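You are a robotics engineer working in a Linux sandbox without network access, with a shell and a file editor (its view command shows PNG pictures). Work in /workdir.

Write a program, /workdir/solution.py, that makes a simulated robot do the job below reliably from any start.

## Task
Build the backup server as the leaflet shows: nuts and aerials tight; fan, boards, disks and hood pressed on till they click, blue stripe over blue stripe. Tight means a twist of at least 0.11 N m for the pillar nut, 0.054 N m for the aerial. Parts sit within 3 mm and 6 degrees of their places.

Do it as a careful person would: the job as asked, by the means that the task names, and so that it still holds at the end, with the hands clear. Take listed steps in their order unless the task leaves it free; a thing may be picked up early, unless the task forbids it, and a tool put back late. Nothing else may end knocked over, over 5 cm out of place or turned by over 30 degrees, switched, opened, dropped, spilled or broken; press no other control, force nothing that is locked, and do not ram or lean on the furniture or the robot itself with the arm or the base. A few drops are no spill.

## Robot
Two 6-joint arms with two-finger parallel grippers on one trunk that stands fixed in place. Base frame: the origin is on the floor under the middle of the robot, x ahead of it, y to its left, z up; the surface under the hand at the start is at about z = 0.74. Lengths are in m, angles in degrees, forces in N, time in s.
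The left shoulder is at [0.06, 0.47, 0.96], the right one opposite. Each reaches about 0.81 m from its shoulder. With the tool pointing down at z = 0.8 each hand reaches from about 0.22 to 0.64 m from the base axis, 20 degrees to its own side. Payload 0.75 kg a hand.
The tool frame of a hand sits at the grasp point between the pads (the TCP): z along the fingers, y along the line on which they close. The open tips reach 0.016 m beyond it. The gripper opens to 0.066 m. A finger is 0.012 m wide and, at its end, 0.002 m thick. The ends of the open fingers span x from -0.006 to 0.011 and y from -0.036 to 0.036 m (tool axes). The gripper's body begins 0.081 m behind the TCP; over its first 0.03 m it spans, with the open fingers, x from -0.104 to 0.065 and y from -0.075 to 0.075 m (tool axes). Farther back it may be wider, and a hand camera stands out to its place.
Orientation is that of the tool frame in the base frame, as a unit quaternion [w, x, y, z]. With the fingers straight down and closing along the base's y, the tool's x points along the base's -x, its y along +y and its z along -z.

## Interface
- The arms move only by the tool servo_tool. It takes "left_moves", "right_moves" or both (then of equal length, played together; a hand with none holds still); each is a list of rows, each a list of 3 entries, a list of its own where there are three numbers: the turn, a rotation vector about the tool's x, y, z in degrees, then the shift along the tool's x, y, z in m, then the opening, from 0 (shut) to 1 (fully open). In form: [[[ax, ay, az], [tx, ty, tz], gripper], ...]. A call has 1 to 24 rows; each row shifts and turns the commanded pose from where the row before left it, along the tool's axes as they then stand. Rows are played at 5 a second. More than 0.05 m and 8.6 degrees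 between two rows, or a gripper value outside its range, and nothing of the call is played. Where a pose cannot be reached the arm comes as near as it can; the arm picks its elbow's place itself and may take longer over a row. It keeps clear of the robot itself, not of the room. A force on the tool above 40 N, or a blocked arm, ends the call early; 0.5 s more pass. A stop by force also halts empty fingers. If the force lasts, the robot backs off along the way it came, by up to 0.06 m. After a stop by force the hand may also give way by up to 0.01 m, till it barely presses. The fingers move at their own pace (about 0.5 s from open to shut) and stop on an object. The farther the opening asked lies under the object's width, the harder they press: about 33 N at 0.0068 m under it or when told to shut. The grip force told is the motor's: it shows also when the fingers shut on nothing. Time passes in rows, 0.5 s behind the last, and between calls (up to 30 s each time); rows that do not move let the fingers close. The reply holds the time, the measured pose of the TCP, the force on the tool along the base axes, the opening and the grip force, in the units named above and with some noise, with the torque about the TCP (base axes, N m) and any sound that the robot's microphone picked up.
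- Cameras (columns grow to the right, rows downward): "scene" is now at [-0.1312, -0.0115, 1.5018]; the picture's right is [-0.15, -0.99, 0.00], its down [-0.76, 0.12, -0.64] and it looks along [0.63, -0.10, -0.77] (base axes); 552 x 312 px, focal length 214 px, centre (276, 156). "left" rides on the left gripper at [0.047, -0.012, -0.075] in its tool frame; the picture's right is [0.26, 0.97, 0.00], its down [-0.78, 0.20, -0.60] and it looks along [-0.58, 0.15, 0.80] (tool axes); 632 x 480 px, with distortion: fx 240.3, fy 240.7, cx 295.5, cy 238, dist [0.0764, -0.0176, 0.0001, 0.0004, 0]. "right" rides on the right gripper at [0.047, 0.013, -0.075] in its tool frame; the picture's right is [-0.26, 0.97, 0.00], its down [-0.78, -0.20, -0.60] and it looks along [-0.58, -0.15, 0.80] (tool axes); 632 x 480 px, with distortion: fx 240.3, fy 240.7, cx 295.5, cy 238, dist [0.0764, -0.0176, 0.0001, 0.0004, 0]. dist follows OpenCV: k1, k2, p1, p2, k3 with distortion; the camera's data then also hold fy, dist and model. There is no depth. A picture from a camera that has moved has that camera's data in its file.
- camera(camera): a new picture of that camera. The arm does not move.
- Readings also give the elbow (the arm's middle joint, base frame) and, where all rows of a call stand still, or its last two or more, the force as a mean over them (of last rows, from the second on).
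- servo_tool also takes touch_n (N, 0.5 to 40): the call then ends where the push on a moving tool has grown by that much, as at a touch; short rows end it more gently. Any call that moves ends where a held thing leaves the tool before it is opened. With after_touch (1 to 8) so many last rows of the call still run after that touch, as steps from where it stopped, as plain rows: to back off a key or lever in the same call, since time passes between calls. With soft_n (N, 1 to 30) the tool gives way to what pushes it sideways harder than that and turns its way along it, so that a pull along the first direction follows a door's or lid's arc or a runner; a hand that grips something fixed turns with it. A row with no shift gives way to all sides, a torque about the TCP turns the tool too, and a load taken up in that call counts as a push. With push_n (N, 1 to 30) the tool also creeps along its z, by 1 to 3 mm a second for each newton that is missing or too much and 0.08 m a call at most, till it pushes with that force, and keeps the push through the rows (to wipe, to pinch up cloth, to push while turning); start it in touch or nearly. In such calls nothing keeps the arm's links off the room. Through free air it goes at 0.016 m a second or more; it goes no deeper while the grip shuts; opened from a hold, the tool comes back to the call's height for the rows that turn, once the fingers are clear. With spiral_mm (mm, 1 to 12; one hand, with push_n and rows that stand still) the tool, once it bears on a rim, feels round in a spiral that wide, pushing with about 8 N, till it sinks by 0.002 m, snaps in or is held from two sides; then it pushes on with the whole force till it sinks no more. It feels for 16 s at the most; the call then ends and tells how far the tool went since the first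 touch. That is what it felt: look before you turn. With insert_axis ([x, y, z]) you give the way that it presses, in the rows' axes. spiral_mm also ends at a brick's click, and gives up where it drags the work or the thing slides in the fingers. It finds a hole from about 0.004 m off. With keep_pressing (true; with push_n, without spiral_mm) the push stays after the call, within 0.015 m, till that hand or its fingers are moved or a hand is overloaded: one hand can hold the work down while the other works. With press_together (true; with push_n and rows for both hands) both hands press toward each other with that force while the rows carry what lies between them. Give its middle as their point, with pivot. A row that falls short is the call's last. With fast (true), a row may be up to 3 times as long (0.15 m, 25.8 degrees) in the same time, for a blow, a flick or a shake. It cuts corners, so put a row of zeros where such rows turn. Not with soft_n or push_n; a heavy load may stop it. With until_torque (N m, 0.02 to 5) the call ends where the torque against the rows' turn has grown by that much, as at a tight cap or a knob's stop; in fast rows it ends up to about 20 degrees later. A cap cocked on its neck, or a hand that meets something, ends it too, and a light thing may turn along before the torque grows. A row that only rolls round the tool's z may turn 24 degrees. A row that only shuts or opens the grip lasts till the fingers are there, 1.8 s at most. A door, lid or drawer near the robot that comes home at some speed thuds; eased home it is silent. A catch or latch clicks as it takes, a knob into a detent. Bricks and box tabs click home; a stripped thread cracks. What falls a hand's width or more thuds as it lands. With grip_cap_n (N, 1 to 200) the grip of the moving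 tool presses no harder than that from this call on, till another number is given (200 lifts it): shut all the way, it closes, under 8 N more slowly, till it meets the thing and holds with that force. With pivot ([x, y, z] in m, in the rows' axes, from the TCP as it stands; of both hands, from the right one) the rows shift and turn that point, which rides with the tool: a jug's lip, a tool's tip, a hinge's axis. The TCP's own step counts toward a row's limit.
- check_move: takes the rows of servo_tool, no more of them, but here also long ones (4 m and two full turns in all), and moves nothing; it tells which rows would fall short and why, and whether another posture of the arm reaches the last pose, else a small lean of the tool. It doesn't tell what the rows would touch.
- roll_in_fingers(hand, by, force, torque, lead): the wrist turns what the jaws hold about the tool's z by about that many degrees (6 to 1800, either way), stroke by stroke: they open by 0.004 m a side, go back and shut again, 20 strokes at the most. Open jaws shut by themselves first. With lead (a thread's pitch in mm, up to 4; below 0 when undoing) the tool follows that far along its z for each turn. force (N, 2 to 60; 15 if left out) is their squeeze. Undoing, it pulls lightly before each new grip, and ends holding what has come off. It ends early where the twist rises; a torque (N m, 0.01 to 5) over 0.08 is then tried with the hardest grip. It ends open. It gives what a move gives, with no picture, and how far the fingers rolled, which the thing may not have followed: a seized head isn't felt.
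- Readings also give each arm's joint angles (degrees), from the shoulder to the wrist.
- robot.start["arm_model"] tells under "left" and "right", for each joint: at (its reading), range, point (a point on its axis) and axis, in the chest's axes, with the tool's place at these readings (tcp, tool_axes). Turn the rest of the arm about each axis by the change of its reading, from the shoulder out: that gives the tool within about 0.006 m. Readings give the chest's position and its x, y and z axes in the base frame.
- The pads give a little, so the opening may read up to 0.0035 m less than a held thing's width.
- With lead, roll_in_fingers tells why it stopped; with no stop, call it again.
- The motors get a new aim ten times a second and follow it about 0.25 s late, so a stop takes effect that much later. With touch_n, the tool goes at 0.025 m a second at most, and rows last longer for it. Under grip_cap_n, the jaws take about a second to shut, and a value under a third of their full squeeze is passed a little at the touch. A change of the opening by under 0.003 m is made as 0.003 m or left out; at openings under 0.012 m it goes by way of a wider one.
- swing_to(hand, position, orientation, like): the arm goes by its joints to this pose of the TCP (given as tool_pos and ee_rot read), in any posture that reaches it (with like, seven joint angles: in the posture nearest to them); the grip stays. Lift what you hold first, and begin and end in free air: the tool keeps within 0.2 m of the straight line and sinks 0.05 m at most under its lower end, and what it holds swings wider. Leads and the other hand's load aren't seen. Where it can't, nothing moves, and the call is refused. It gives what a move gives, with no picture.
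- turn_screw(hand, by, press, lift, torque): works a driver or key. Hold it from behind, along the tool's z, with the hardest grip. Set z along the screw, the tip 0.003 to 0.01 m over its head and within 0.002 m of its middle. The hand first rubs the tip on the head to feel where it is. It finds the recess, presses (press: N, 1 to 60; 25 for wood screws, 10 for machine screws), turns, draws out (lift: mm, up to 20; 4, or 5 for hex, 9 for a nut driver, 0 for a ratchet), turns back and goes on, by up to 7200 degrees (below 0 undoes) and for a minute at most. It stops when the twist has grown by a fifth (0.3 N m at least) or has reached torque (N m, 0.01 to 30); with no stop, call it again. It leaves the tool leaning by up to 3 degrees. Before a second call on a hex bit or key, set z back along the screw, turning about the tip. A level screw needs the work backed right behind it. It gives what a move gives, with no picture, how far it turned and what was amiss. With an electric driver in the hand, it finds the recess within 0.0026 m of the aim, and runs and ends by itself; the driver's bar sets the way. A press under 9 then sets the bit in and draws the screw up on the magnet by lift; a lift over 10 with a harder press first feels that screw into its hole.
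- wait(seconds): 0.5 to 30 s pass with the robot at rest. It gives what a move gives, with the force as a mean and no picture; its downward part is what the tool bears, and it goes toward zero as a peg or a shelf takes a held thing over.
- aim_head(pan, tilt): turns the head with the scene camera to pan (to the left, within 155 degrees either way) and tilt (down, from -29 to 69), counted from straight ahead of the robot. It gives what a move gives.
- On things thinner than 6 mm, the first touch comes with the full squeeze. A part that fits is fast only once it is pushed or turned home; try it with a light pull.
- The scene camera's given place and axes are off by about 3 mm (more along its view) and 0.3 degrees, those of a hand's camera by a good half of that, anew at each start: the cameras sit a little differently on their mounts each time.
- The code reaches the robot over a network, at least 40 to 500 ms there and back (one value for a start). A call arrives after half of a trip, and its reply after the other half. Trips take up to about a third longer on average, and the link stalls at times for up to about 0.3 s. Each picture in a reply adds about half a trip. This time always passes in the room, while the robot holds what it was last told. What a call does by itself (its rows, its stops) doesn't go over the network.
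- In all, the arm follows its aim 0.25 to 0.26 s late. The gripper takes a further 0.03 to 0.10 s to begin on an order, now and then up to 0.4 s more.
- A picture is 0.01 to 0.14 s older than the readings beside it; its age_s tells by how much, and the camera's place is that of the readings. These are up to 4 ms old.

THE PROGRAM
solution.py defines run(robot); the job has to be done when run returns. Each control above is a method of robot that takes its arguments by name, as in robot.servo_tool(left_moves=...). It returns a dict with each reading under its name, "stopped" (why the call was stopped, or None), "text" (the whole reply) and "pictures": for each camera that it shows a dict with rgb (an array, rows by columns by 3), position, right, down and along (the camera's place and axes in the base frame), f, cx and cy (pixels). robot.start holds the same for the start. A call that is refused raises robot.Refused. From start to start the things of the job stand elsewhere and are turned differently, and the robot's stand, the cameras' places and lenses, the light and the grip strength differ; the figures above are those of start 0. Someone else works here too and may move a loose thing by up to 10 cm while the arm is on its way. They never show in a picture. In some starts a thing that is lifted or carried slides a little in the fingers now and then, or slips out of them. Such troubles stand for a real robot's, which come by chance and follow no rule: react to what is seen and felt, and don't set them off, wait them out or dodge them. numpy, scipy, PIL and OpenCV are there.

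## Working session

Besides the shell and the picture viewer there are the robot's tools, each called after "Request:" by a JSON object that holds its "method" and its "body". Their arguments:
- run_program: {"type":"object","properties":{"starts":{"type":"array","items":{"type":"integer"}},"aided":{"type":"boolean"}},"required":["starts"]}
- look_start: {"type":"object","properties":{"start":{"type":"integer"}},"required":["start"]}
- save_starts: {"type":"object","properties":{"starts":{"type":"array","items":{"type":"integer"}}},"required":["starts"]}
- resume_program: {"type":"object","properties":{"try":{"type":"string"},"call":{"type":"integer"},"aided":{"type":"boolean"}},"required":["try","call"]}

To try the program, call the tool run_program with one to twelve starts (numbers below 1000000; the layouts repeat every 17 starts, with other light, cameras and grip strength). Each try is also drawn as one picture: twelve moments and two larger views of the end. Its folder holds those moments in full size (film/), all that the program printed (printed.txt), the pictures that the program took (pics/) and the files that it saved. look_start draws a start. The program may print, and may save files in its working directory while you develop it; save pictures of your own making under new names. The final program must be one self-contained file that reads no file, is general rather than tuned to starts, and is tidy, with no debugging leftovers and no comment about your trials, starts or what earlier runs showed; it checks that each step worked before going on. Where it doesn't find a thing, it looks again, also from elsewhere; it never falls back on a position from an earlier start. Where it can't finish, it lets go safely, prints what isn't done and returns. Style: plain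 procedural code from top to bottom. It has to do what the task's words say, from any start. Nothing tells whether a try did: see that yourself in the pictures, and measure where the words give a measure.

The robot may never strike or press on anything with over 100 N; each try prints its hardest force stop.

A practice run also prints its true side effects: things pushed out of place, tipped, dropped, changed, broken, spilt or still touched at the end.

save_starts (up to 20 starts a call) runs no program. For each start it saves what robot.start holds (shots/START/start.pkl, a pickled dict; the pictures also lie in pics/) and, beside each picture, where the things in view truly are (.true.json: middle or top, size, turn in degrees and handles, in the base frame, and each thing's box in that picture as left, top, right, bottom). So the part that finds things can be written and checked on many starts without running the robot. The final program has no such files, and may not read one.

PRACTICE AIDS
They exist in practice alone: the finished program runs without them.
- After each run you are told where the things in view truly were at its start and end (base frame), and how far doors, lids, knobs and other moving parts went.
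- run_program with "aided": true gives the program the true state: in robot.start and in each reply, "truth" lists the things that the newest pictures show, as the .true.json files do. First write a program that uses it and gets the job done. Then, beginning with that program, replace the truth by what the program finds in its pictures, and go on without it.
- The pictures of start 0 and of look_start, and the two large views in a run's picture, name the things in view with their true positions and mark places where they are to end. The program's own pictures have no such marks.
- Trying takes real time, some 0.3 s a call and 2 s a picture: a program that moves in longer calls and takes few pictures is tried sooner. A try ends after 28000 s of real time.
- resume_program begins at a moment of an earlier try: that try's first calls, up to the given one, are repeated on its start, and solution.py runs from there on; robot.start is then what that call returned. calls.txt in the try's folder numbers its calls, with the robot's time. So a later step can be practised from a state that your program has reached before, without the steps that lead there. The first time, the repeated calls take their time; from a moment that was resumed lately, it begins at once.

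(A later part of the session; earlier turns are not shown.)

```bash
cd /workdir && cat build.py; cat src/10_geometry.py src/15_kinematics.py src/20_shapes.py src/25_parts.py
```

```text
import sys,glob
parts=[open(f).read() for f in sorted(glob.glob('/workdir/src/*.py'))]
for f in sys.argv[1:]: parts.append('\n\n'+open(f).read())
open('/workdir/solution.py','w').write(''.join(parts))
compile(''.join(parts),'solution.py','exec')
import numpy as np
import cv2
from scipy.spatial import ConvexHull
from scipy.spatial.transform import Rotation

MM = 0.001
DEG = np.pi / 180
TABLE_Z = 0.74
HANDS = ("left", "right")
X, Y, Z = np.eye(3)


# ---------------------------------------------------------------- frames

def turn(axis, angle):
    """The rotation about a unit axis; an array of angles gives an array of rotations."""
    cross = np.array([[0, -axis[2], axis[1]], [axis[2], 0, -axis[0]], [-axis[1], axis[0], 0]])
    angle = np.asarray(angle)[..., None, None]
    return np.eye(3) + np.sin(angle) * cross + (1 - np.cos(angle)) * (cross @ cross)


def frame(R=np.eye(3), p=(0, 0, 0)):
    T = np.tile(np.eye(4), np.broadcast_shapes(np.shape(R)[:-2], np.shape(p)[:-1]) + (1, 1))
    T[..., :3, :3] = R
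    T[..., :3, 3] = p
    return T


def shift(x=0.0, y=0.0, z=0.0):
    return frame(p=(x, y, z))


def spin(axis, angle):
    return frame(turn(axis, angle))


def flat(x, y, yaw, z=TABLE_Z):
    return frame(turn(Z, yaw), (x, y, z))


def above(pose, height):
    return shift(z=height) @ pose


def inverse(T):
    return frame(T[:3, :3].T, -T[:3, :3].T @ T[:3, 3])


def apply(T, points):
    return np.asarray(points) @ T[:3, :3].T + T[:3, 3]


def from_twist(v):
    return frame(Rotation.from_rotvec(v[..., 3:]).as_matrix(), v[..., :3])


def to_twist(T):
    return np.r_[T[:3, 3], Rotation.from_matrix(T[:3, :3]).as_rotvec()]


def adjoint(T):
    """Takes a twist in the frame T to the same twist in T's parent frame."""
    R = T[:3, :3]
    return np.block([[R, np.cross(T[:3, 3], R.T).T], [np.zeros((3, 3)), R]])


def heading(T):
    return np.arctan2(T[1, 0], T[0, 0])


def wrap(angle):
    return (angle + np.pi) % (2 * np.pi) - np.pi


def norm(v):
    return np.linalg.norm(v, axis=-1)


def unit(v):
    return v / np.maximum(norm(v), 1e-12)[..., None]


# ---------------------------------------------------------------- the arm's build

SHOULDERS = {"left": np.array([0.06, 0.47, 0.96]), "right": np.array([0.06, -0.47, 0.96])}
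JOINT_SIGNS = {"left": np.array([-1, 1, 1, -1, 1, -1]), "right": np.ones(6)}
JOINT_AXES = (Z, Y, Y, Z, Y, Z)
LINKS = ((0, 0, 0), (0, 0, 0), (0.0595, 0, 0.3), (0, 0, 0.3), (0, 0, 0), (0, 0, 0))
UPPER_ARM, ELBOW_OFFSET, FOREARM, HAND_LENGTH = np.hypot(0.0595, 0.3), np.arctan2(0.0595, 0.3), 0.3, 0.1998
JOINT_LOW = np.array([-150, -70, 33, -125, 12, -168]) * DEG
JOINT_HIGH = np.array([150, 68, 160, 125, 120, 168]) * DEG
STIFFNESS = np.array([43, 265, 227, 42, 45, 10.4])
REACH, GIVE = 0.593, 5 * DEG
DOWN = np.diag([-1.0, 1, -1])


def joint_frames(hand, joints):
    frames = [frame(p=SHOULDERS[hand])]
    for axis, link, angle in zip(JOINT_AXES, LINKS, joints):
        frames.append(frames[-1] @ frame(turn(axis, angle), link))
    return frames[1:]


def tool_pose(hand, joints):
    return joint_frames(hand, joints)[-1] @ shift(z=HAND_LENGTH)


def jacobian(hand, joints):
    """Shift and turn of the TCP (base axes) for a turn of each joint."""
    frames = joint_frames(hand, joints)
    tcp = apply(frames[-1], HAND_LENGTH * Z)
    axes = np.array([T[:3, :3] @ axis for T, axis in zip(frames, JOINT_AXES)])
    return np.r_[np.cross(axes, tcp - [T[:3, 3] for T in frames]).T, axes.T]


def joints_for(hand, pose):
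    """Joint angles for one pose of the tool or for an array of poses."""
    wrist = pose[..., :3, 3] - HAND_LENGTH * pose[..., :3, 2] - SHOULDERS[hand]
    bend = np.arccos(np.clip((norm(wrist) ** 2 - UPPER_ARM ** 2 - FOREARM ** 2) / (2 * UPPER_ARM * FOREARM), -1, 1))
    upper = (np.arctan2(norm(wrist[..., :2]), wrist[..., 2])
             - np.arctan2(FOREARM * np.sin(bend), UPPER_ARM + FOREARM * np.cos(bend)))
    waist = np.arctan2(wrist[..., 1], wrist[..., 0])
    rest = np.swapaxes(turn(Z, waist) @ turn(Y, upper + bend), -1, -2) @ pose[..., :3, :3]
    return np.stack([waist, upper - ELBOW_OFFSET, bend + ELBOW_OFFSET, np.arctan2(rest[..., 1, 2], rest[..., 0, 2]),
                     np.arccos(np.clip(rest[..., 2, 2], -1, 1)), np.arctan2(rest[..., 2, 1], -rest[..., 2, 0])], -1)


def within_reach(hand, pose, pivot=np.zeros(3)):
    """Leans poses that are just out of reach a little about a point of the tool, which brings the wrist nearer."""
    centre, lever = pose[..., :3, :3] @ pivot + pose[..., :3, 3], pose[..., :3, :3] @ (-HAND_LENGTH * Z - pivot)
    out = centre + lever - SHOULDERS[hand]
    axis = np.cross(unit(out), lever)
    lean = unit(axis) * np.clip((norm(out) - REACH) / (norm(axis) + 1e-9), 0, GIVE)[..., None]
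    R = Rotation.from_rotvec(lean.reshape(-1, 3)).as_matrix().reshape(lean.shape + (3,))
    return frame(R, centre - (R @ centre[..., None])[..., 0]) @ pose


def joint_room(joints):
    """How far the joint nearest to a limit is from it; below zero, the posture is out of reach."""
    return np.minimum(joints - JOINT_LOW, JOINT_HIGH - joints).min(-1)


# ---------------------------------------------------------------- solids

# Colour of a face that looks up, colour of one that looks sideways, and how far its brightness may stray.
LOOKS = {
    "table": ((175, 177, 170), (175, 177, 170), 25),
    "floor": ((45, 45, 48), (45, 45, 48), 100),
    "black": ((52, 52, 52), (20, 20, 20), 8),
    "board": ((38, 92, 58), (25, 70, 38), 8),
    "dark": ((22, 22, 22), (15, 15, 15), 5),
    "gold": ((195, 160, 70), (195, 160, 70), 10),
    "white": ((195, 193, 175), (75, 78, 62), 10),
    "blue": ((45, 72, 125), (18, 38, 68), 5),
    "red": ((150, 42, 42), (105, 25, 25), 10),
    "wood": ((180, 142, 98), (110, 80, 48), 10),
    "hood": ((122, 130, 143), (58, 58, 60), 10),
    "grey": ((78, 78, 78), (26, 26, 26), 8),
    "brass": ((165, 130, 35), (135, 105, 20), 30),
    "steel": ((190, 190, 190), (115, 115, 112), 60),
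    "lid": ((205, 205, 205), (40, 80, 52), 30),
    "azure": ((70, 100, 170), (30, 45, 90), 8),
    "fins": ((60, 60, 60), (105, 105, 102), 50),
    "chip": ((45, 42, 40), (45, 38, 30), 10),
    "green": ((62, 135, 90), (25, 70, 38), 12),
    "soot": ((32, 32, 32), (32, 32, 32), 8),
    "finger": ((22, 22, 22), (22, 22, 22), 10),
}


def block(x, y, half_x, half_y, z0, z1, look, seen=1.0):
    """A box, in mm. `seen` is the share of its edges to look for; with 0 it only hides what lies behind it."""
    return [dict(middle=np.array([x, y, (z0 + z1) / 2]) * MM, half=np.array([half_x, half_y, (z1 - z0) / 2]) * MM,
                 look=look, seen=seen, taper=None)]


def rod(x, y, radius, z0, z1, look, seen=1.0, taper=1.0):
    return [dict(block(x, y, radius, radius, z0, z1, look, seen)[0], taper=taper)]


def fence(x, y, half_x, half_y, wall, z0, z1, look):
    """Four walls round a rectangle with these outer measures."""
    return [solid for s in (-1, 1) for solid in
            block(x + s * (half_x - wall / 2), y, wall / 2, half_y, z0, z1, look)
            + block(x, y + s * (half_y - wall / 2), half_x - wall, wall / 2, z0, z1, look)]


def circle(count):
    angles = np.arange(count) * 2 * np.pi / count
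    return np.c_[np.cos(angles), np.sin(angles), np.zeros(count)]


def solid_corners(solid):
    if "corners" in solid:
        return solid["corners"]
    if solid["taper"] is None:
        corners = np.array([[x, y, z] for x in (-1, 1) for y in (-1, 1) for z in (-1, 1)])
    else:
        corners = np.r_[circle(14) - Z, circle(14) * solid["taper"] + Z]
    return solid["middle"] + corners * solid["half"]


def solid_edges(solid):
    """Points along the edges of a solid, and the step from each to the next."""
    if not solid["seen"]:
        return np.zeros((0, 3)), np.zeros((0, 3))
    half, points, steps = solid["half"], [], []
    if solid["taper"] is None:
        for a, b, c in ((0, 1, 2), (1, 2, 0), (2, 0, 1)):
            count = int(2 * half[a] / (1.5 * MM))
            along = np.outer((np.arange(count) + 0.5) * 2 / max(count, 1) - 1, np.eye(3)[a])
            for side in (np.eye(3)[b] * i + np.eye(3)[c] * j for i in (-1, 1) for j in (-1, 1)):
                points.append(along + side)
                steps.append(np.tile(np.eye(3)[a] * 2 / max(count, 1), (count, 1)))
    else:
        ring = circle(max(12, int(2 * np.pi * half[0] / (1.5 * MM))))
        for size, end in ((1.0, -Z), (solid["taper"], Z)):
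            points.append(ring * size + end)
            steps.append(np.cross(Z, ring) * size * 2 * np.pi / len(ring))
    return solid["middle"] + np.vstack(points) * half, np.vstack(steps) * half


def rod_outline(solid, eye):
    """Points along the two outlines of a rod, as seen from `eye`."""
    middle, half = solid["middle"], solid["half"]
    count = int(2 * half[2] / (1.5 * MM))
    apart = (eye - middle) / half
    slope, mean = (solid["taper"] - 1) / 2, (solid["taper"] + 1) / 2
    cosine = (mean + slope * apart[2]) / max(norm(apart[:2]), 1e-9)
    if count == 0 or abs(cosine) > 0.9:
        return np.zeros((0, 3)), np.zeros((0, 3))
    height = np.tile((np.arange(count) + 0.5) * 2 / count - 1, 2)[:, None]
    angle = np.arctan2(apart[1], apart[0]) + np.repeat([-1, 1], count) * np.arccos(cosine)
    out = np.c_[np.cos(angle), np.sin(angle), np.zeros(2 * count)]
    return middle + (out * (mean + slope * height) + Z * height) * half, (out * slope + Z) * half * 2 / count


def make_shape(solids):
    planes = [np.unique(ConvexHull(solid_corners(s)).equations.round(7), axis=0) for s in solids]
    edges = [solid_edges(s) for s in solids]
    corners = np.vstack([solid_corners(s) for s in solids])
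    return dict(solids=solids, planes=np.vstack(planes), first=np.cumsum([0] + [len(p) for p in planes])[:-1],
                points=np.vstack([e[0] for e in edges]), steps=np.vstack([e[1] for e in edges]),
                owner=np.concatenate([np.full(len(e[0]), i) for i, e in enumerate(edges)]),
                looks=np.array([np.hstack(LOOKS[s["look"]]) for s in solids], float),
                seen=np.array([s["seen"] for s in solids], float), low=corners.min(0), high=corners.max(0))


def hull(corners, look):
    """A convex solid round these corners (mm) that only hides things."""
    return [dict(corners=np.array(corners, float) * MM, look=look, seen=0, taper=None)]


def finger_shape(side):
    """A finger in the tool's axes, with its pad in the plane y = 0."""
    wedge = [(9, -0.3, 17.3), (-2.4, -0.3, 17.3), (9, 1.5, 17.3), (25.5, 1, -42), (21, 30, -45),
             (-24, 5, -45), (-22, 30, -45), (-15, -0.3, -56)]
    base = [(x, y, z) for y in (3.5, 26) for x, z in ((23, -40.5), (28.5, -45), (29.5, -51), (23, -72), (-25, -72), (-25, -45))]
    return make_shape([s for part in (wedge, base) for s in hull(np.array(part) * (1, side, 1), "finger")])


FINGERS = {side: finger_shape(side) for side in (-1, 1)}
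FLOOR = make_shape(block(-400, 0, 400, 900, -3, -2, "floor", 0))
HAND_BODY = make_shape(block(0, 0, 30, 80, -111, -79, "finger", 0) + block(-21, 0, 88, 30, -130, -75, "finger", 0)
                       + block(0, 0, 45, 45, -250, -111, "finger", 0))


# ---------------------------------------------------------------- the parts, in mm, from the middle of their underside

SIDES = (-1, 1)


def case_solids():
    solids = block(0, 0, 98.5, 73.5, 2.3, 8.7, "black") + fence(0, 0, 94.6, 69.6, 2.2, 8.7, 21.3, "black")
    solids += block(0, 0, 92.4, 67.4, 8, 12.3, "board", 0) + block(0, -73.5, 30, 0.2, 5, 8.5, "blue")
    solids += block(-33, 0, 22.15, 22.15, 12.3, 16.9, "black") + block(-33, 0, 15.15, 15.15, 16.8, 17, "gold")
    for i in SIDES:
        for j in SIDES:
            solids += block(-33 + i * 20.9, j * 16.2, 1.25, 6, 17, 19.9, "black", 0)
            solids += block(-33 + i * 16.2, j * 20.9, 6, 1.25, 17, 19.9, "black", 0)
        solids += rod(-33, i * 44, 4.3, 12.3, 21.6, "brass", 0) + rod(-33, i * 44, 1.6, 21.6, 32.6, "steel")
    solids += fence(-68.1, -55, 17.85, 4.85, 2.55, 12.3, 19.5, "blue")
    for memory, disk in ((-79, 45), (13, 77)):
        solids += fence(memory, 0, 4.8, 37.7, 2.5, 12.3, 19.5, "white") + fence(disk, 0, 7.85, 53.2, 2.5, 12.3, 29.5, "black")
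    return solids


def hood_solids():
    solids = block(0, 0, 98.5, 73.5, 0, 86, "hood") + block(0, 0, 39.15, 7.1, 86, 103.4, "grey")
    for i in SIDES:
        solids += rod(i * 75, 52, 5, 86, 88.9, "brass", 0.4) + rod(i * 75, 52, 2.7, 88.9, 94.9, "brass")
    for x in np.linspace(-81.8, -16.75, 16):
        solids += block(x, -38.5, 1.05, 20.85, 86, 86.05, "grey", 0.25)
    return solids


def sink_solids():
    solids = block(0, 0, 23.2, 23.8, 0, 22, "fins")
    for x in np.linspace(-22.3, 22.3, 13):
        solids += block(x, 0, 0.9, 23.8, 22, 22.3, "steel", 0.15)
    for j in SIDES:
        solids += block(0, j * 24.7, 23, 0.8, 22.3, 25.9, "steel") + block(0, j * 37.6, 7.65, 14, 0, 4, "steel")
        solids += rod(0, j * 44, 2.85, 4, 4.05, "grey")
    return solids


def card_holder_solids():
    solids = block(0, 0, 45, 132.5, 0, 14, "wood") + fence(0, -112.6, 20, 6.6, 4, 14, 20.6, "wood")
    for i in SIDES:
        solids += fence(i * 22.2, -49.2, 6.6, 40.15, 4, 14, 20.6, "wood") + fence(i * 22.2, 68.3, 9.5, 55.1, 4, 14, 27.3, "wood")
    return solids


def peg_holder_solids():
    return (block(0, 0, 115, 25, 0, 14, "wood") + block(-87, 0, 12, 12, 14, 22, "wood", 0)
            + [s for x in (-39.5, 5.5, 50.5, 95.5) for s in rod(x, 0, 1.7, 14, 22, "wood", 0)])


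def memory_solids():
    return block(0, 0, 0.85, 35, 0, 30, "green") + [s for y in (-25.7, -8.57, 8.57, 25.7)
                                                    for s in block(0, y, 2.1, 6.45, 7.2, 26.9, "chip")]


SHAPES = {kind: make_shape(solids) for kind, solids in {
    "case": case_solids(),
    "shaded case": (block(0, 0, 98.5, 73.5, 2.3, 8.7, "dark") + block(0, 0, 94.6, 69.6, 8.7, 21.3, "dark")
                    + block(0, -73.5, 30, 0.2, 5, 8.5, "blue")),
    "hood": hood_solids(),
    "heat sink": sink_solids(),
    "card holder": card_holder_solids(),
    "peg holder": peg_holder_solids(),
    "memory": memory_solids(),
    "processor": block(0, 0, 19, 19, 0.4, 1, "board") + block(0, 0, 16, 16, 1, 4.7, "lid"),
    "fan": block(0, 0, 23, 23, 0, 12, "grey") + rod(0, 0, 20.9, 12, 12.05, "red", 0.5),
    "nut": rod(0, 0, 4.5, 0.2, 22.5, "brass") + rod(0, 0, 7.4, 22.5, 33.6, "brass"),
    "wireless card": block(0, 0, 15, 0.8, 0, 32, "azure") + block(0, 0, 11.2, 1.8, 7, 28.5, "steel"),
    "disk": block(0, 0, 5, 50, 0, 70, "steel") + block(0, 0, 5.05, 40.5, 52.7, 64.1, "red", 0.5),
    "aerial": rod(0, 0, 6.8, 0, 20.5, "black") + rod(0, 0, 6.25, 20.5, 84.3, "black", taper=0.63),
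}.items()}


def at(x, y, z):
    return shift(x * MM, y * MM, z * MM)


# Where the holders keep their parts, and where the leaflet puts each part: (on what, where).
STORES = {
    "processor": ("peg holder", at(-87.3, 0, 21.2)),
    "aerial 1": ("peg holder", at(50.5, 0, 14)),
    "aerial 2": ("peg holder", at(95.5, 0, 14)),
    "wireless card": ("card holder", at(0, -112.5, 13.6)),
    "memory 1": ("card holder", at(-22.2, -49.1, 13.6)),
    "memory 2": ("card holder", at(22.2, -49.1, 13.6)),
    "disk 1": ("card holder", at(-22.2, 68.5, 13.4)),
    "disk 2": ("card holder", at(22.2, 68.5, 13.4)),
}
SEATS = {
    "processor": ("case", at(-33, 0, 17)),
    "heat sink": ("case", at(-33, 0, 22)),
    "nut 1": ("case", at(-33, -44, 26)),
    "nut 2": ("case", at(-33, 44, 26)),
    "fan": ("heat sink", at(0, 0, 22.3)),
    "wireless card": ("case", at(-68.05, -55, 12.4)),
    "memory 1": ("case", at(-79, 0, 12.4)),
    "memory 2": ("case", at(13, 0, 12.4)),
    "disk 1": ("case", at(45, 0, 12.4)),
    "disk 2": ("case", at(77, 0, 12.4)),
    "hood": ("case", at(0, 0, 10.4)),
    "aerial 1": ("hood", at(-75, 52, 88.9)),
    "aerial 2": ("hood", at(75, 52, 88.9)),
}
RODS = ("nut", "aerial")
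EDGE_ON = ("wireless card", "memory", "disk", "case")
HOLDERS = ("card holder", "peg holder")
LARGE = ("case", "hood") + HOLDERS
THINGS = ("case",) + HOLDERS + tuple(SEATS)


def kind_of(name):
    return name.rstrip(" 12")


def shape_of(name):
    return SHAPES[kind_of(name)]
```

```bash
cd /workdir && cat src/35_world.py src/50_grips.py
```

```text
# ---------------------------------------------------------------- what is known of the room

# Hands, cameras and things hang in one tree of frames. One Kalman filter holds the doubt about all of them,
# and about the offsets of the joints, by which a hand truly lies some degrees from where it is read.

MOUNTS = {"left": from_twist(np.array([0.04705, -0.01249, -0.07465, -0.54422, -0.41868, 1.26413])),
          "right": from_twist(np.array([0.04719, 0.01224, -0.07577, -0.44837, -0.58196, 1.75971]))}
STATES = [hand + part for hand in HANDS for part in ("", " joints", " camera")] + list(THINGS)
SLOT = {name: slice(6 * i, 6 * i + 6) for i, name in enumerate(STATES)}
DOUBT = np.zeros((6 * len(STATES), 6 * len(STATES)))
NODES = {}


def spread(shifts, turns):
    """The covariance of a twist, from its deviations in mm and degrees."""
    return np.diag(np.r_[np.ones(3) * shifts * MM, np.ones(3) * turns * DEG] ** 2)


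def spread_about(centre, shifts, turns):
    """The same, where the deviations are given along and about the axes of the frame `centre`."""
    return adjoint(centre) @ spread(shifts, turns) @ adjoint(centre).T


WOBBLE = spread(0.9, 0.3)
MOUNT_DOUBT = spread((1.2, 1.2, 2.3), 0.22)
OFFSETS_DOUBT = np.diag((np.array([1.2, 0.5, 0.5, 2.5, 2.0, 2.5]) * DEG) ** 2)


def note(name, parent, pose, doubt):
    """Starts afresh with a thing that lies at `pose` in its parent's frame."""
    NODES[name] = dict(parent=parent, pose=pose)
    DOUBT[SLOT[name]] = DOUBT[:, SLOT[name]] = 0
    loosen(name, doubt)


def loosen(name, doubt):
    DOUBT[SLOT[name], SLOT[name]] += doubt


def pose_of(name):
    if name is None:
        return np.eye(4)
    node = NODES[name]
    if name in HANDS:
        return tool_pose(name, node["joints"] + node["offsets"]) @ node["pose"]
    return pose_of(node["parent"]) @ node["pose"]


def between(base, name):
    return inverse(pose_of(base)) @ pose_of(name)


def sway(name):
    """How the filter's states move a frame, as a twist in that frame."""
    slope = np.zeros((6, len(DOUBT)))
    if name is None:
        return slope
    node = NODES[name]
    if name in HANDS:
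        slope[:, SLOT[name + " joints"]] = np.kron(np.eye(2), pose_of(name)[:3, :3].T) @ jacobian(name, node["joints"] + node["offsets"])
    else:
        slope = adjoint(inverse(node["pose"])) @ sway(node["parent"])
    slope[:, SLOT[name]] += np.eye(6)
    return slope


def sway_between(base, name):
    return sway(name) - adjoint(between(name, base)) @ sway(base)


def doubt_between(base, name):
    slope = sway_between(base, name)
    return slope @ DOUBT @ slope.T


def learn(base, name, told, pull):
    """Takes in a measure of one frame from another: its information matrix, and that times the twist measured."""
    slope = sway_between(base, name)
    gain = DOUBT @ slope.T @ np.linalg.inv(np.eye(6) + told @ slope @ DOUBT @ slope.T)
    change = gain @ pull
    DOUBT[:] -= gain @ told @ slope @ DOUBT
    DOUBT[:] = (DOUBT + DOUBT.T) / 2
    for key, node in NODES.items():
        node["pose"] = node["pose"] @ from_twist(change[SLOT[key]])
    for hand in HANDS:
        NODES[hand]["offsets"] = NODES[hand]["offsets"] + change[SLOT[hand + " joints"]]


def insist(base, name, pose, doubt):
    """Takes in that a thing lies at `pose` in the frame of `base`, give or take `doubt`."""
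    told = np.linalg.inv(doubt)
    learn(base, name, told, told @ to_twist(between(name, base) @ pose))


def attach(name, parent):
    """From now on the thing moves with this parent."""
    change = np.eye(len(DOUBT))
    change[SLOT[name]] = sway_between(parent, name)
    DOUBT[:] = change @ DOUBT @ change.T
    NODES[name].update(pose=between(parent, name), parent=parent)


def reframe(name, offset):
    """Moves a thing's frame by this offset, with its doubt."""
    change = np.eye(len(DOUBT))
    change[SLOT[name], SLOT[name]] = adjoint(inverse(offset))
    DOUBT[:] = change @ DOUBT @ change.T
    NODES[name]["pose"] = NODES[name]["pose"] @ offset


def rides_on(name, base):
    return name == base or (name in NODES and rides_on(NODES[name]["parent"], base))


def root_of(name):
    """The thing that this one rides on and that itself stands on the table or is in a hand."""
    parent = NODES[name]["parent"]
    return root_of(parent) if parent in THINGS else name


def in_place(name):
    return name in NODES and NODES[name]["parent"] == SEATS[name][0]


def held_by(hand):
    return next((name for name in THINGS if name in NODES and NODES[name]["parent"] == hand), None)


def holder_of(name):
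    return next((hand for hand in HANDS if held_by(hand) == name), None)


def other(hand):
    return HANDS[1 - HANDS.index(hand)]


def stand_at(hand, joints):
    """Notes new joint readings. The farther the hand has gone, the less its small stray is still the same."""
    node = NODES[hand]
    gone = norm(to_twist(inverse(tool_pose(hand, node["joints"])) @ tool_pose(hand, joints)) * (1, 1, 1, 0.12, 0.12, 0.12))
    kept = np.exp(-(gone / 0.2) ** 1.5)
    DOUBT[SLOT[hand]] *= kept
    DOUBT[:, SLOT[hand]] *= kept
    loosen(hand, (1 - kept ** 2) * WOBBLE)
    node.update(joints=joints, pose=from_twist(kept * to_twist(node["pose"])))


def readings_for(hand, pose, pivot=np.zeros(3)):
    """The joint readings at which the hand truly has this pose (or these poses)."""
    return joints_for(hand, within_reach(hand, pose @ inverse(NODES[hand]["pose"]), pivot)) - NODES[hand]["offsets"]


def beliefs():
    return {name: dict(node) for name, node in NODES.items()}, DOUBT.copy()


def believe(nodes, doubt):
    NODES.clear()
    NODES.update({name: dict(node) for name, node in nodes.items()})
    DOUBT[:] = doubt


def note_hands():
    NODES.clear()
    for hand in HANDS:
        note(hand, None, np.eye(4), WOBBLE)
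        note(hand + " camera", hand, MOUNTS[hand], MOUNT_DOUBT)
        NODES[hand].update(joints=np.zeros(6), offsets=np.zeros(6))
        DOUBT[SLOT[hand + " joints"]] = DOUBT[:, SLOT[hand + " joints"]] = 0
        loosen(hand + " joints", OFFSETS_DOUBT)


# ---------------------------------------------------------------- ways to hold the parts

LEANS = (0, -8, 8, -16, 16, -24, 24, -32, 32, -40, 40)


def pinch(point, axis, width, depth, leans=LEANS, cost=0.0, play=5, fits=32, tip=TIP):
    """Grips at a point of a part (mm) that close along an axis and lean about it, the tips `depth` beyond the point.

    With a lean of up to `fits` degrees, a grip also serves to fit the part.
    """
    grips = []
    for lean in leans:
        for side in SIDES:
            along = turn(axis, lean * DEG) @ (X if axis is Z else -Z)
            pads = frame(np.array([np.cross(side * axis, along), side * axis, along]).T, np.array(point) * MM)
            reach = depth - 4 * abs(np.sin(lean * DEG)) * (fits > 0)
            grips.append(dict(pads=pads, pose=pads @ frame(p=reach * MM * Z - tip), width=width * MM, lean=lean,
                              opening=min(width + 2 * play, 66) * MM, cost=cost, fits=abs(lean) <= fits and axis is not Z))
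    return grips


GRIPS = {
    "processor": [grip for axis in (X, Y) for grip in pinch((0, 0, 2.5), axis, 38, 2.2, LEANS[:7])],
    "heat sink": pinch((0, 0, 14), X, 46.2, 8) + pinch((0, 0, 18), X, 46.2, 4, cost=0.3, play=3),
    "fan": [grip for axis in (X, Y) for grip in pinch((0, 0, 7), axis, 46, 4.5)],
    "nut": (pinch((0, 0, 29), Y, 14.8, 5.5, (0,), fits=0, tip=TIP * Z)
            + pinch((0, 0, 28), Y, 14.8, 4, (-38, -44, -52, -67, -82, -97, -112, -127), fits=0)
            + pinch((0, 0, 28), Y, 14.8, 3, (-33, -44, -82, -120, -131), cost=0.3, play=11, fits=0)
            + pinch((0, 0, 28), Y, 14.8, 3, (-60, -82, -104), cost=0.3, play=2.5, fits=0)
            + pinch((0, 0, 14), Y, 9, 3, (-67, -82, -97), cost=0.3, play=4, fits=0)
            + pinch((0, 0, 12), Y, 9, 1, (-37, -52, -112, -127), cost=0.6, play=8, fits=0)
            + pinch((0, 0, 17), Z, 33.6, 2.5, (0,), cost=0.5, play=4, fits=0)
            + pinch((0, 0, 17), Z, 33.6, 0.5, (-45, -25, 25, 45), cost=0.8, fits=0)),
    "wireless card": pinch((0, 0, 25), Y, 4, 9, play=4),
    "memory": pinch((0, 0, 24), X, 4, 9, play=3.5),
    "disk": pinch((0, 0, 60), X, 10, 10, play=4),
    "hood": [grip for x in (0, -20, 20) for grip in pinch((x, 0, 96), Y, 14, 8, LEANS + (-48, 48), abs(x) / 50, fits=48)],
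    "aerial": (pinch((0, 0, 16), Y, 13.6, 7, (0,), play=9, fits=0, tip=TIP * Z)
               + pinch((0, 0, 14), Y, 13.6, 6, (-20, -30, -40, -50), cost=0.3, play=7, fits=50)
               + pinch((0, 0, 55), Y, 10, 2.5, (-45, -68, -92, -115), fits=0)),
    "peg holder": pinch((-87, 0, 19), Y, 24, 2.5, LEANS[:5], play=4),
    "case": (pinch((45, 0, 21.5), X, 15.8, 7, play=4) + pinch((13, 0, 16.5), X, 9.56, 3, cost=0.3)
             + pinch((77, 0, 23.5), X, 15.8, 6, cost=0.7, play=3.5) + pinch((-79, 0, 16.5), X, 9.56, 3, cost=1.5, play=3.5)
             + [grip for y in (-68.6, 68.6) for grip in pinch((0, y, 17.5), Y, 2, 4, cost=1.5, play=4)]
             + pinch((0, 0, 106.4), Y, 14, 8)),
}
WEIGHTS = {"hood": 2.0, "heat sink": 0.5, "disk": 0.8}
# How far the hand must be able to go straight up from a part on its seat (mm).
HEADROOM = {"hood": 50, "disk": 22, "aerial": 60}


def spins(count):
    return spin(Z, np.arange(count) * 2 * np.pi / count)


def stances(name):
    """The poses that a part may be taken to have when it is gripped, and what each costs.

    A rod looks the same when it is spun, and a lying one swings into line between the closing pads.
    """
    pose = pose_of(name)
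    if kind_of(name) not in RODS or holder_of(name):
        return pose[None], np.zeros(1)
    if abs(pose[2, 2]) > 0.9:
        return pose @ spins(24), np.zeros(24)
    pose = pose @ spin(Z, np.arctan2(pose[2, 1], pose[2, 0]) + np.pi)
    head = shift(*apply(pose, 0.65 * shape_of(name)["high"] * Z))
    roll, skew = np.array([(roll, skew) for roll in (0, -11, 11, -22, 22) for skew in (0, -12, 12, -24, 24, -36, 36)]).T
    return head @ spin(Z, skew * DEG) @ inverse(head) @ pose @ spin(Z, roll * DEG), np.abs(roll) / 40 + np.abs(skew) / 40


def picking_costs(name):
    """The stances of a part where it is now, and the cost of each grip on each."""
    poses, extra = stances(name)
    if holder_of(name):
        return poses, np.array([[[0 if held_by(hand) == name and ARMS[hand]["grip"] is grip else np.inf
                                  for grip in GRIPS[kind_of(name)]] for hand in HANDS]])
    costs = grip_costs(name, poses) + extra[:, None, None]
    for i, grip in enumerate(GRIPS[kind_of(name)] if kind_of(name) in RODS else ()):
        fingers = np.einsum("sij,bj->sbi", inverse(pose_of(name)) @ poses @ grip["pose"], hand_points(grip["opening"]))
        beside = norm((inverse(pose_of(name)) @ poses @ grip["pads"])[:, :2, 3]) > 7 * MM
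        costs[beside | (shape_gaps(shape_of(name), fingers[..., :3], 1).min(1) < 2 * MM), :, i] = np.inf
    return poses, costs


def hand_points(width):
    return hand_balls(width) * (1, 1, 1, 0) + (0, 0, 0, 1)


def seat_of(name):
    """Where a part belongs; where what takes it is not in place yet, where it will belong."""
    base, seat = SEATS[name]
    return (pose_of(base) if base == "case" or in_place(base) else seat_of(base)) @ seat


def seat_turns(name):
    """The turns about its own axis with which a part fits its seat."""
    return spins({"heat sink": 2, "fan": 4, "nut": 24, "aerial": 24}.get(kind_of(name), 1))


def ease(hand, tools):
    """What it costs a hand to work at these poses: more when it leans or is near a limit, and endless beyond."""
    room = joint_room(readings_for(hand, tools))
    give = norm(within_reach(hand, tools)[..., :3, 2] - tools[..., :3, 2]) / DEG
    return np.where(room > 0, 0.9 * (1 - tools[..., 2, 2] ** 2) + 0.4 * np.maximum(1 - room / (12 * DEG), 0) ** 2 + 0.4 * give, np.inf)


def grip_costs(name, poses, wanted=True, headroom=10):
    """The cost of each grip of each hand on a part at each of these poses; endless where it is not to be had."""
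    grips = GRIPS[kind_of(name)]
    tools = poses[:, None] @ np.array([grip["pose"] for grip in grips])
    costs = np.stack([np.maximum(ease(hand, tools), ease(hand, above(tools, headroom * MM))) for hand in HANDS], 1)
    costs += [grip["cost"] for grip in grips] + np.where(wanted, 0, np.inf)
    for i, grip in enumerate(grips):
        balls = hand_balls(grip["opening"])
        live = np.flatnonzero(np.isfinite(costs[:, :, i]).any(1))
        lowest = (tools[live, i, 2, :3] @ balls[:, :3].T - balls[:, 3]).min(1, initial=1) + tools[live, i, 2, 3]
        costs[live[lowest < TABLE_Z - 1.5 * MM], :, i] = np.inf
        live = live[lowest >= TABLE_Z - 1.5 * MM]
        gaps = clearance(tools[live, i], balls, [name], table=False, enough=4 * MM)
        costs[live, :, i] += np.where(gaps > -1 * MM, 0.5 * (1 - gaps / (4 * MM)) ** 2, np.inf)[:, None]
    return costs


def unblocked(name):
    """For each grip on a thing, whether what rides on the thing leaves room for it."""
    return np.array([clearance(pose_of(name) @ grip["pose"], hand_balls(grip["opening"]), table=False) > -1.5 * MM
                     for grip in GRIPS[kind_of(name)]])


def fitting_costs(name):
    kind = kind_of(name)
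    return grip_costs(name, seat_of(name) @ seat_turns(name), [grip["fits"] for grip in GRIPS[kind]], HEADROOM.get(kind, 10))


# ---------------------------------------------------------------- planning a part's way to its seat

def room_map(but, overhang=0.0):
    """For each cell of the table, how far it is from the edges and from all things but these."""
    taken = np.any([covered(name, 0) for name in THINGS if name in NODES and not any(rides_on(name, b) for b in but)], axis=0)
    return np.minimum(SESSION["bare"] + overhang * (SESSION["bare"] > 0), distance_from(taken) - CELL / 2)


def footprint_room(name, poses, room):
    """The least value of a map of the table under a thing, at each of these poses."""
    shape = shape_of(name)
    steps = [np.linspace(low, high, 2 + int((high - low) / 0.022)) for low, high in zip(shape["low"], shape["high"])]
    steps[2] = steps[2][:1] if poses[..., 2, 2].min() > 0.99 else steps[2]
    least = np.full(poses.shape[:-2], np.inf)
    for point in np.stack(np.meshgrid(*steps), -1).reshape(-1, 3):
        cell = np.clip(np.round((poses[..., :2, :3] @ point + poses[..., :2, 3] - CELLS[0, 0]) / CELL), 0, np.array(room.shape) - 1)
        least = np.minimum(least, room[cell[..., 0].astype(int), cell[..., 1].astype(int)])
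    return least


def resting_places(name, room):
    """Free places for a part, as poses by spot and by turn, and what each costs."""
    rests = [np.eye(4)] + ([LYING["nut"]] if kind_of(name) == "nut" else [])
    spots = CELLS[::4, ::4][room[::4, ::4] > 0.012]
    spots = spots[np.argsort(-np.minimum(footprint_room(name, frame(p=np.c_[spots, 0 * spots[:, 0]])[:, None] @ spins(8), room).max(1), 0.05)
                             + 0.1 * np.abs(spots[:, 1]))]
    chosen = []
    for spot in spots:
        if all(norm(spot - taken) > 0.02 + 0.1 * abs(spot[1]) for taken in chosen) and len(chosen) < 70:
            chosen.append(spot)
    poses = np.array([shift(*spot, TABLE_Z) @ spins(24) @ rest for spot in chosen for rest in rests])
    gaps = footprint_room(name, poses, room)
    return poses, np.where(gaps > 0.008, 1 + 0.5 * np.maximum(1 - gaps / 0.03, 0) ** 2, np.inf)


def next_hop(name, fitting, room=None):
    """The first hop of the best way to the seat: the part's stance, the hand, the grip and where to leave it.

    That last is None where this grip serves to fit the part. With `room` given, the part is left within it in any case.
    """
    grips, fitting = GRIPS[kind_of(name)], fitting.min(0)
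    starts, now = picking_costs(name)
    direct = togo = fitting + (0 if room is None else np.inf)
    if (now + togo).min() > 1.3 and kind_of(name) not in EDGE_ON:
        poses, tolls = resting_places(name, room_map([name]) if room is None else room)
        tolls += norm(poses[..., :2, 3] - pose_of(name)[:2, 3])
        spins_freely = (kind_of(name) in RODS) & (poses[:, :, 2, 2] > 0.9)
        wanted = np.isfinite(tolls).reshape(-1, 1, 1) & ([grip["cost"] == 0 or grip["fits"] for grip in grips] | np.isfinite(now).any((0, 1)))
        costs = grip_costs(name, poses.reshape(-1, 4, 4), wanted).reshape(*tolls.shape, *fitting.shape)
        togo = fitting
        for _ in range(4):
            onward = np.minimum((costs + togo).min((2, 3)), np.inf if room is None else 9)
            onward = np.where(spins_freely, onward.min(1, keepdims=True), onward)
            via = (costs + (onward + tolls)[..., None, None]).reshape(-1, *fitting.shape)
            togo = np.minimum(fitting, via.min(0))
        togo = np.minimum(direct, via.min(0))
    if not np.isfinite((now + togo).min()):
        raise OutOfReach("no grip leads the " + name + " to its seat")
    stance, hand, grip = np.unravel_index((now + togo).argmin(), now.shape)
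    target = None if togo[hand, grip] == direct[hand, grip] else poses.reshape(-1, 4, 4)[via[:, hand, grip].argmin()]
    return starts[stance], HANDS[hand], grips[grip], target
```

```bash
cd /workdir && python3 build.py && cp solution.py clean_v1.py && wc solution.py && grep -n "open(\|pickle\|truth\|imwrite" solution.py | head
```

```text
  2595  15864 119974 solution.py
601:    """Finds a shape near `pose` (camera frame), with `doubt` the covariance of the twist that takes it to the truth."""
2565:def lower_and_open(hand):
2578:                     lambda: held_by(hand) and lower_and_open(hand), lambda: park(hand)):
```

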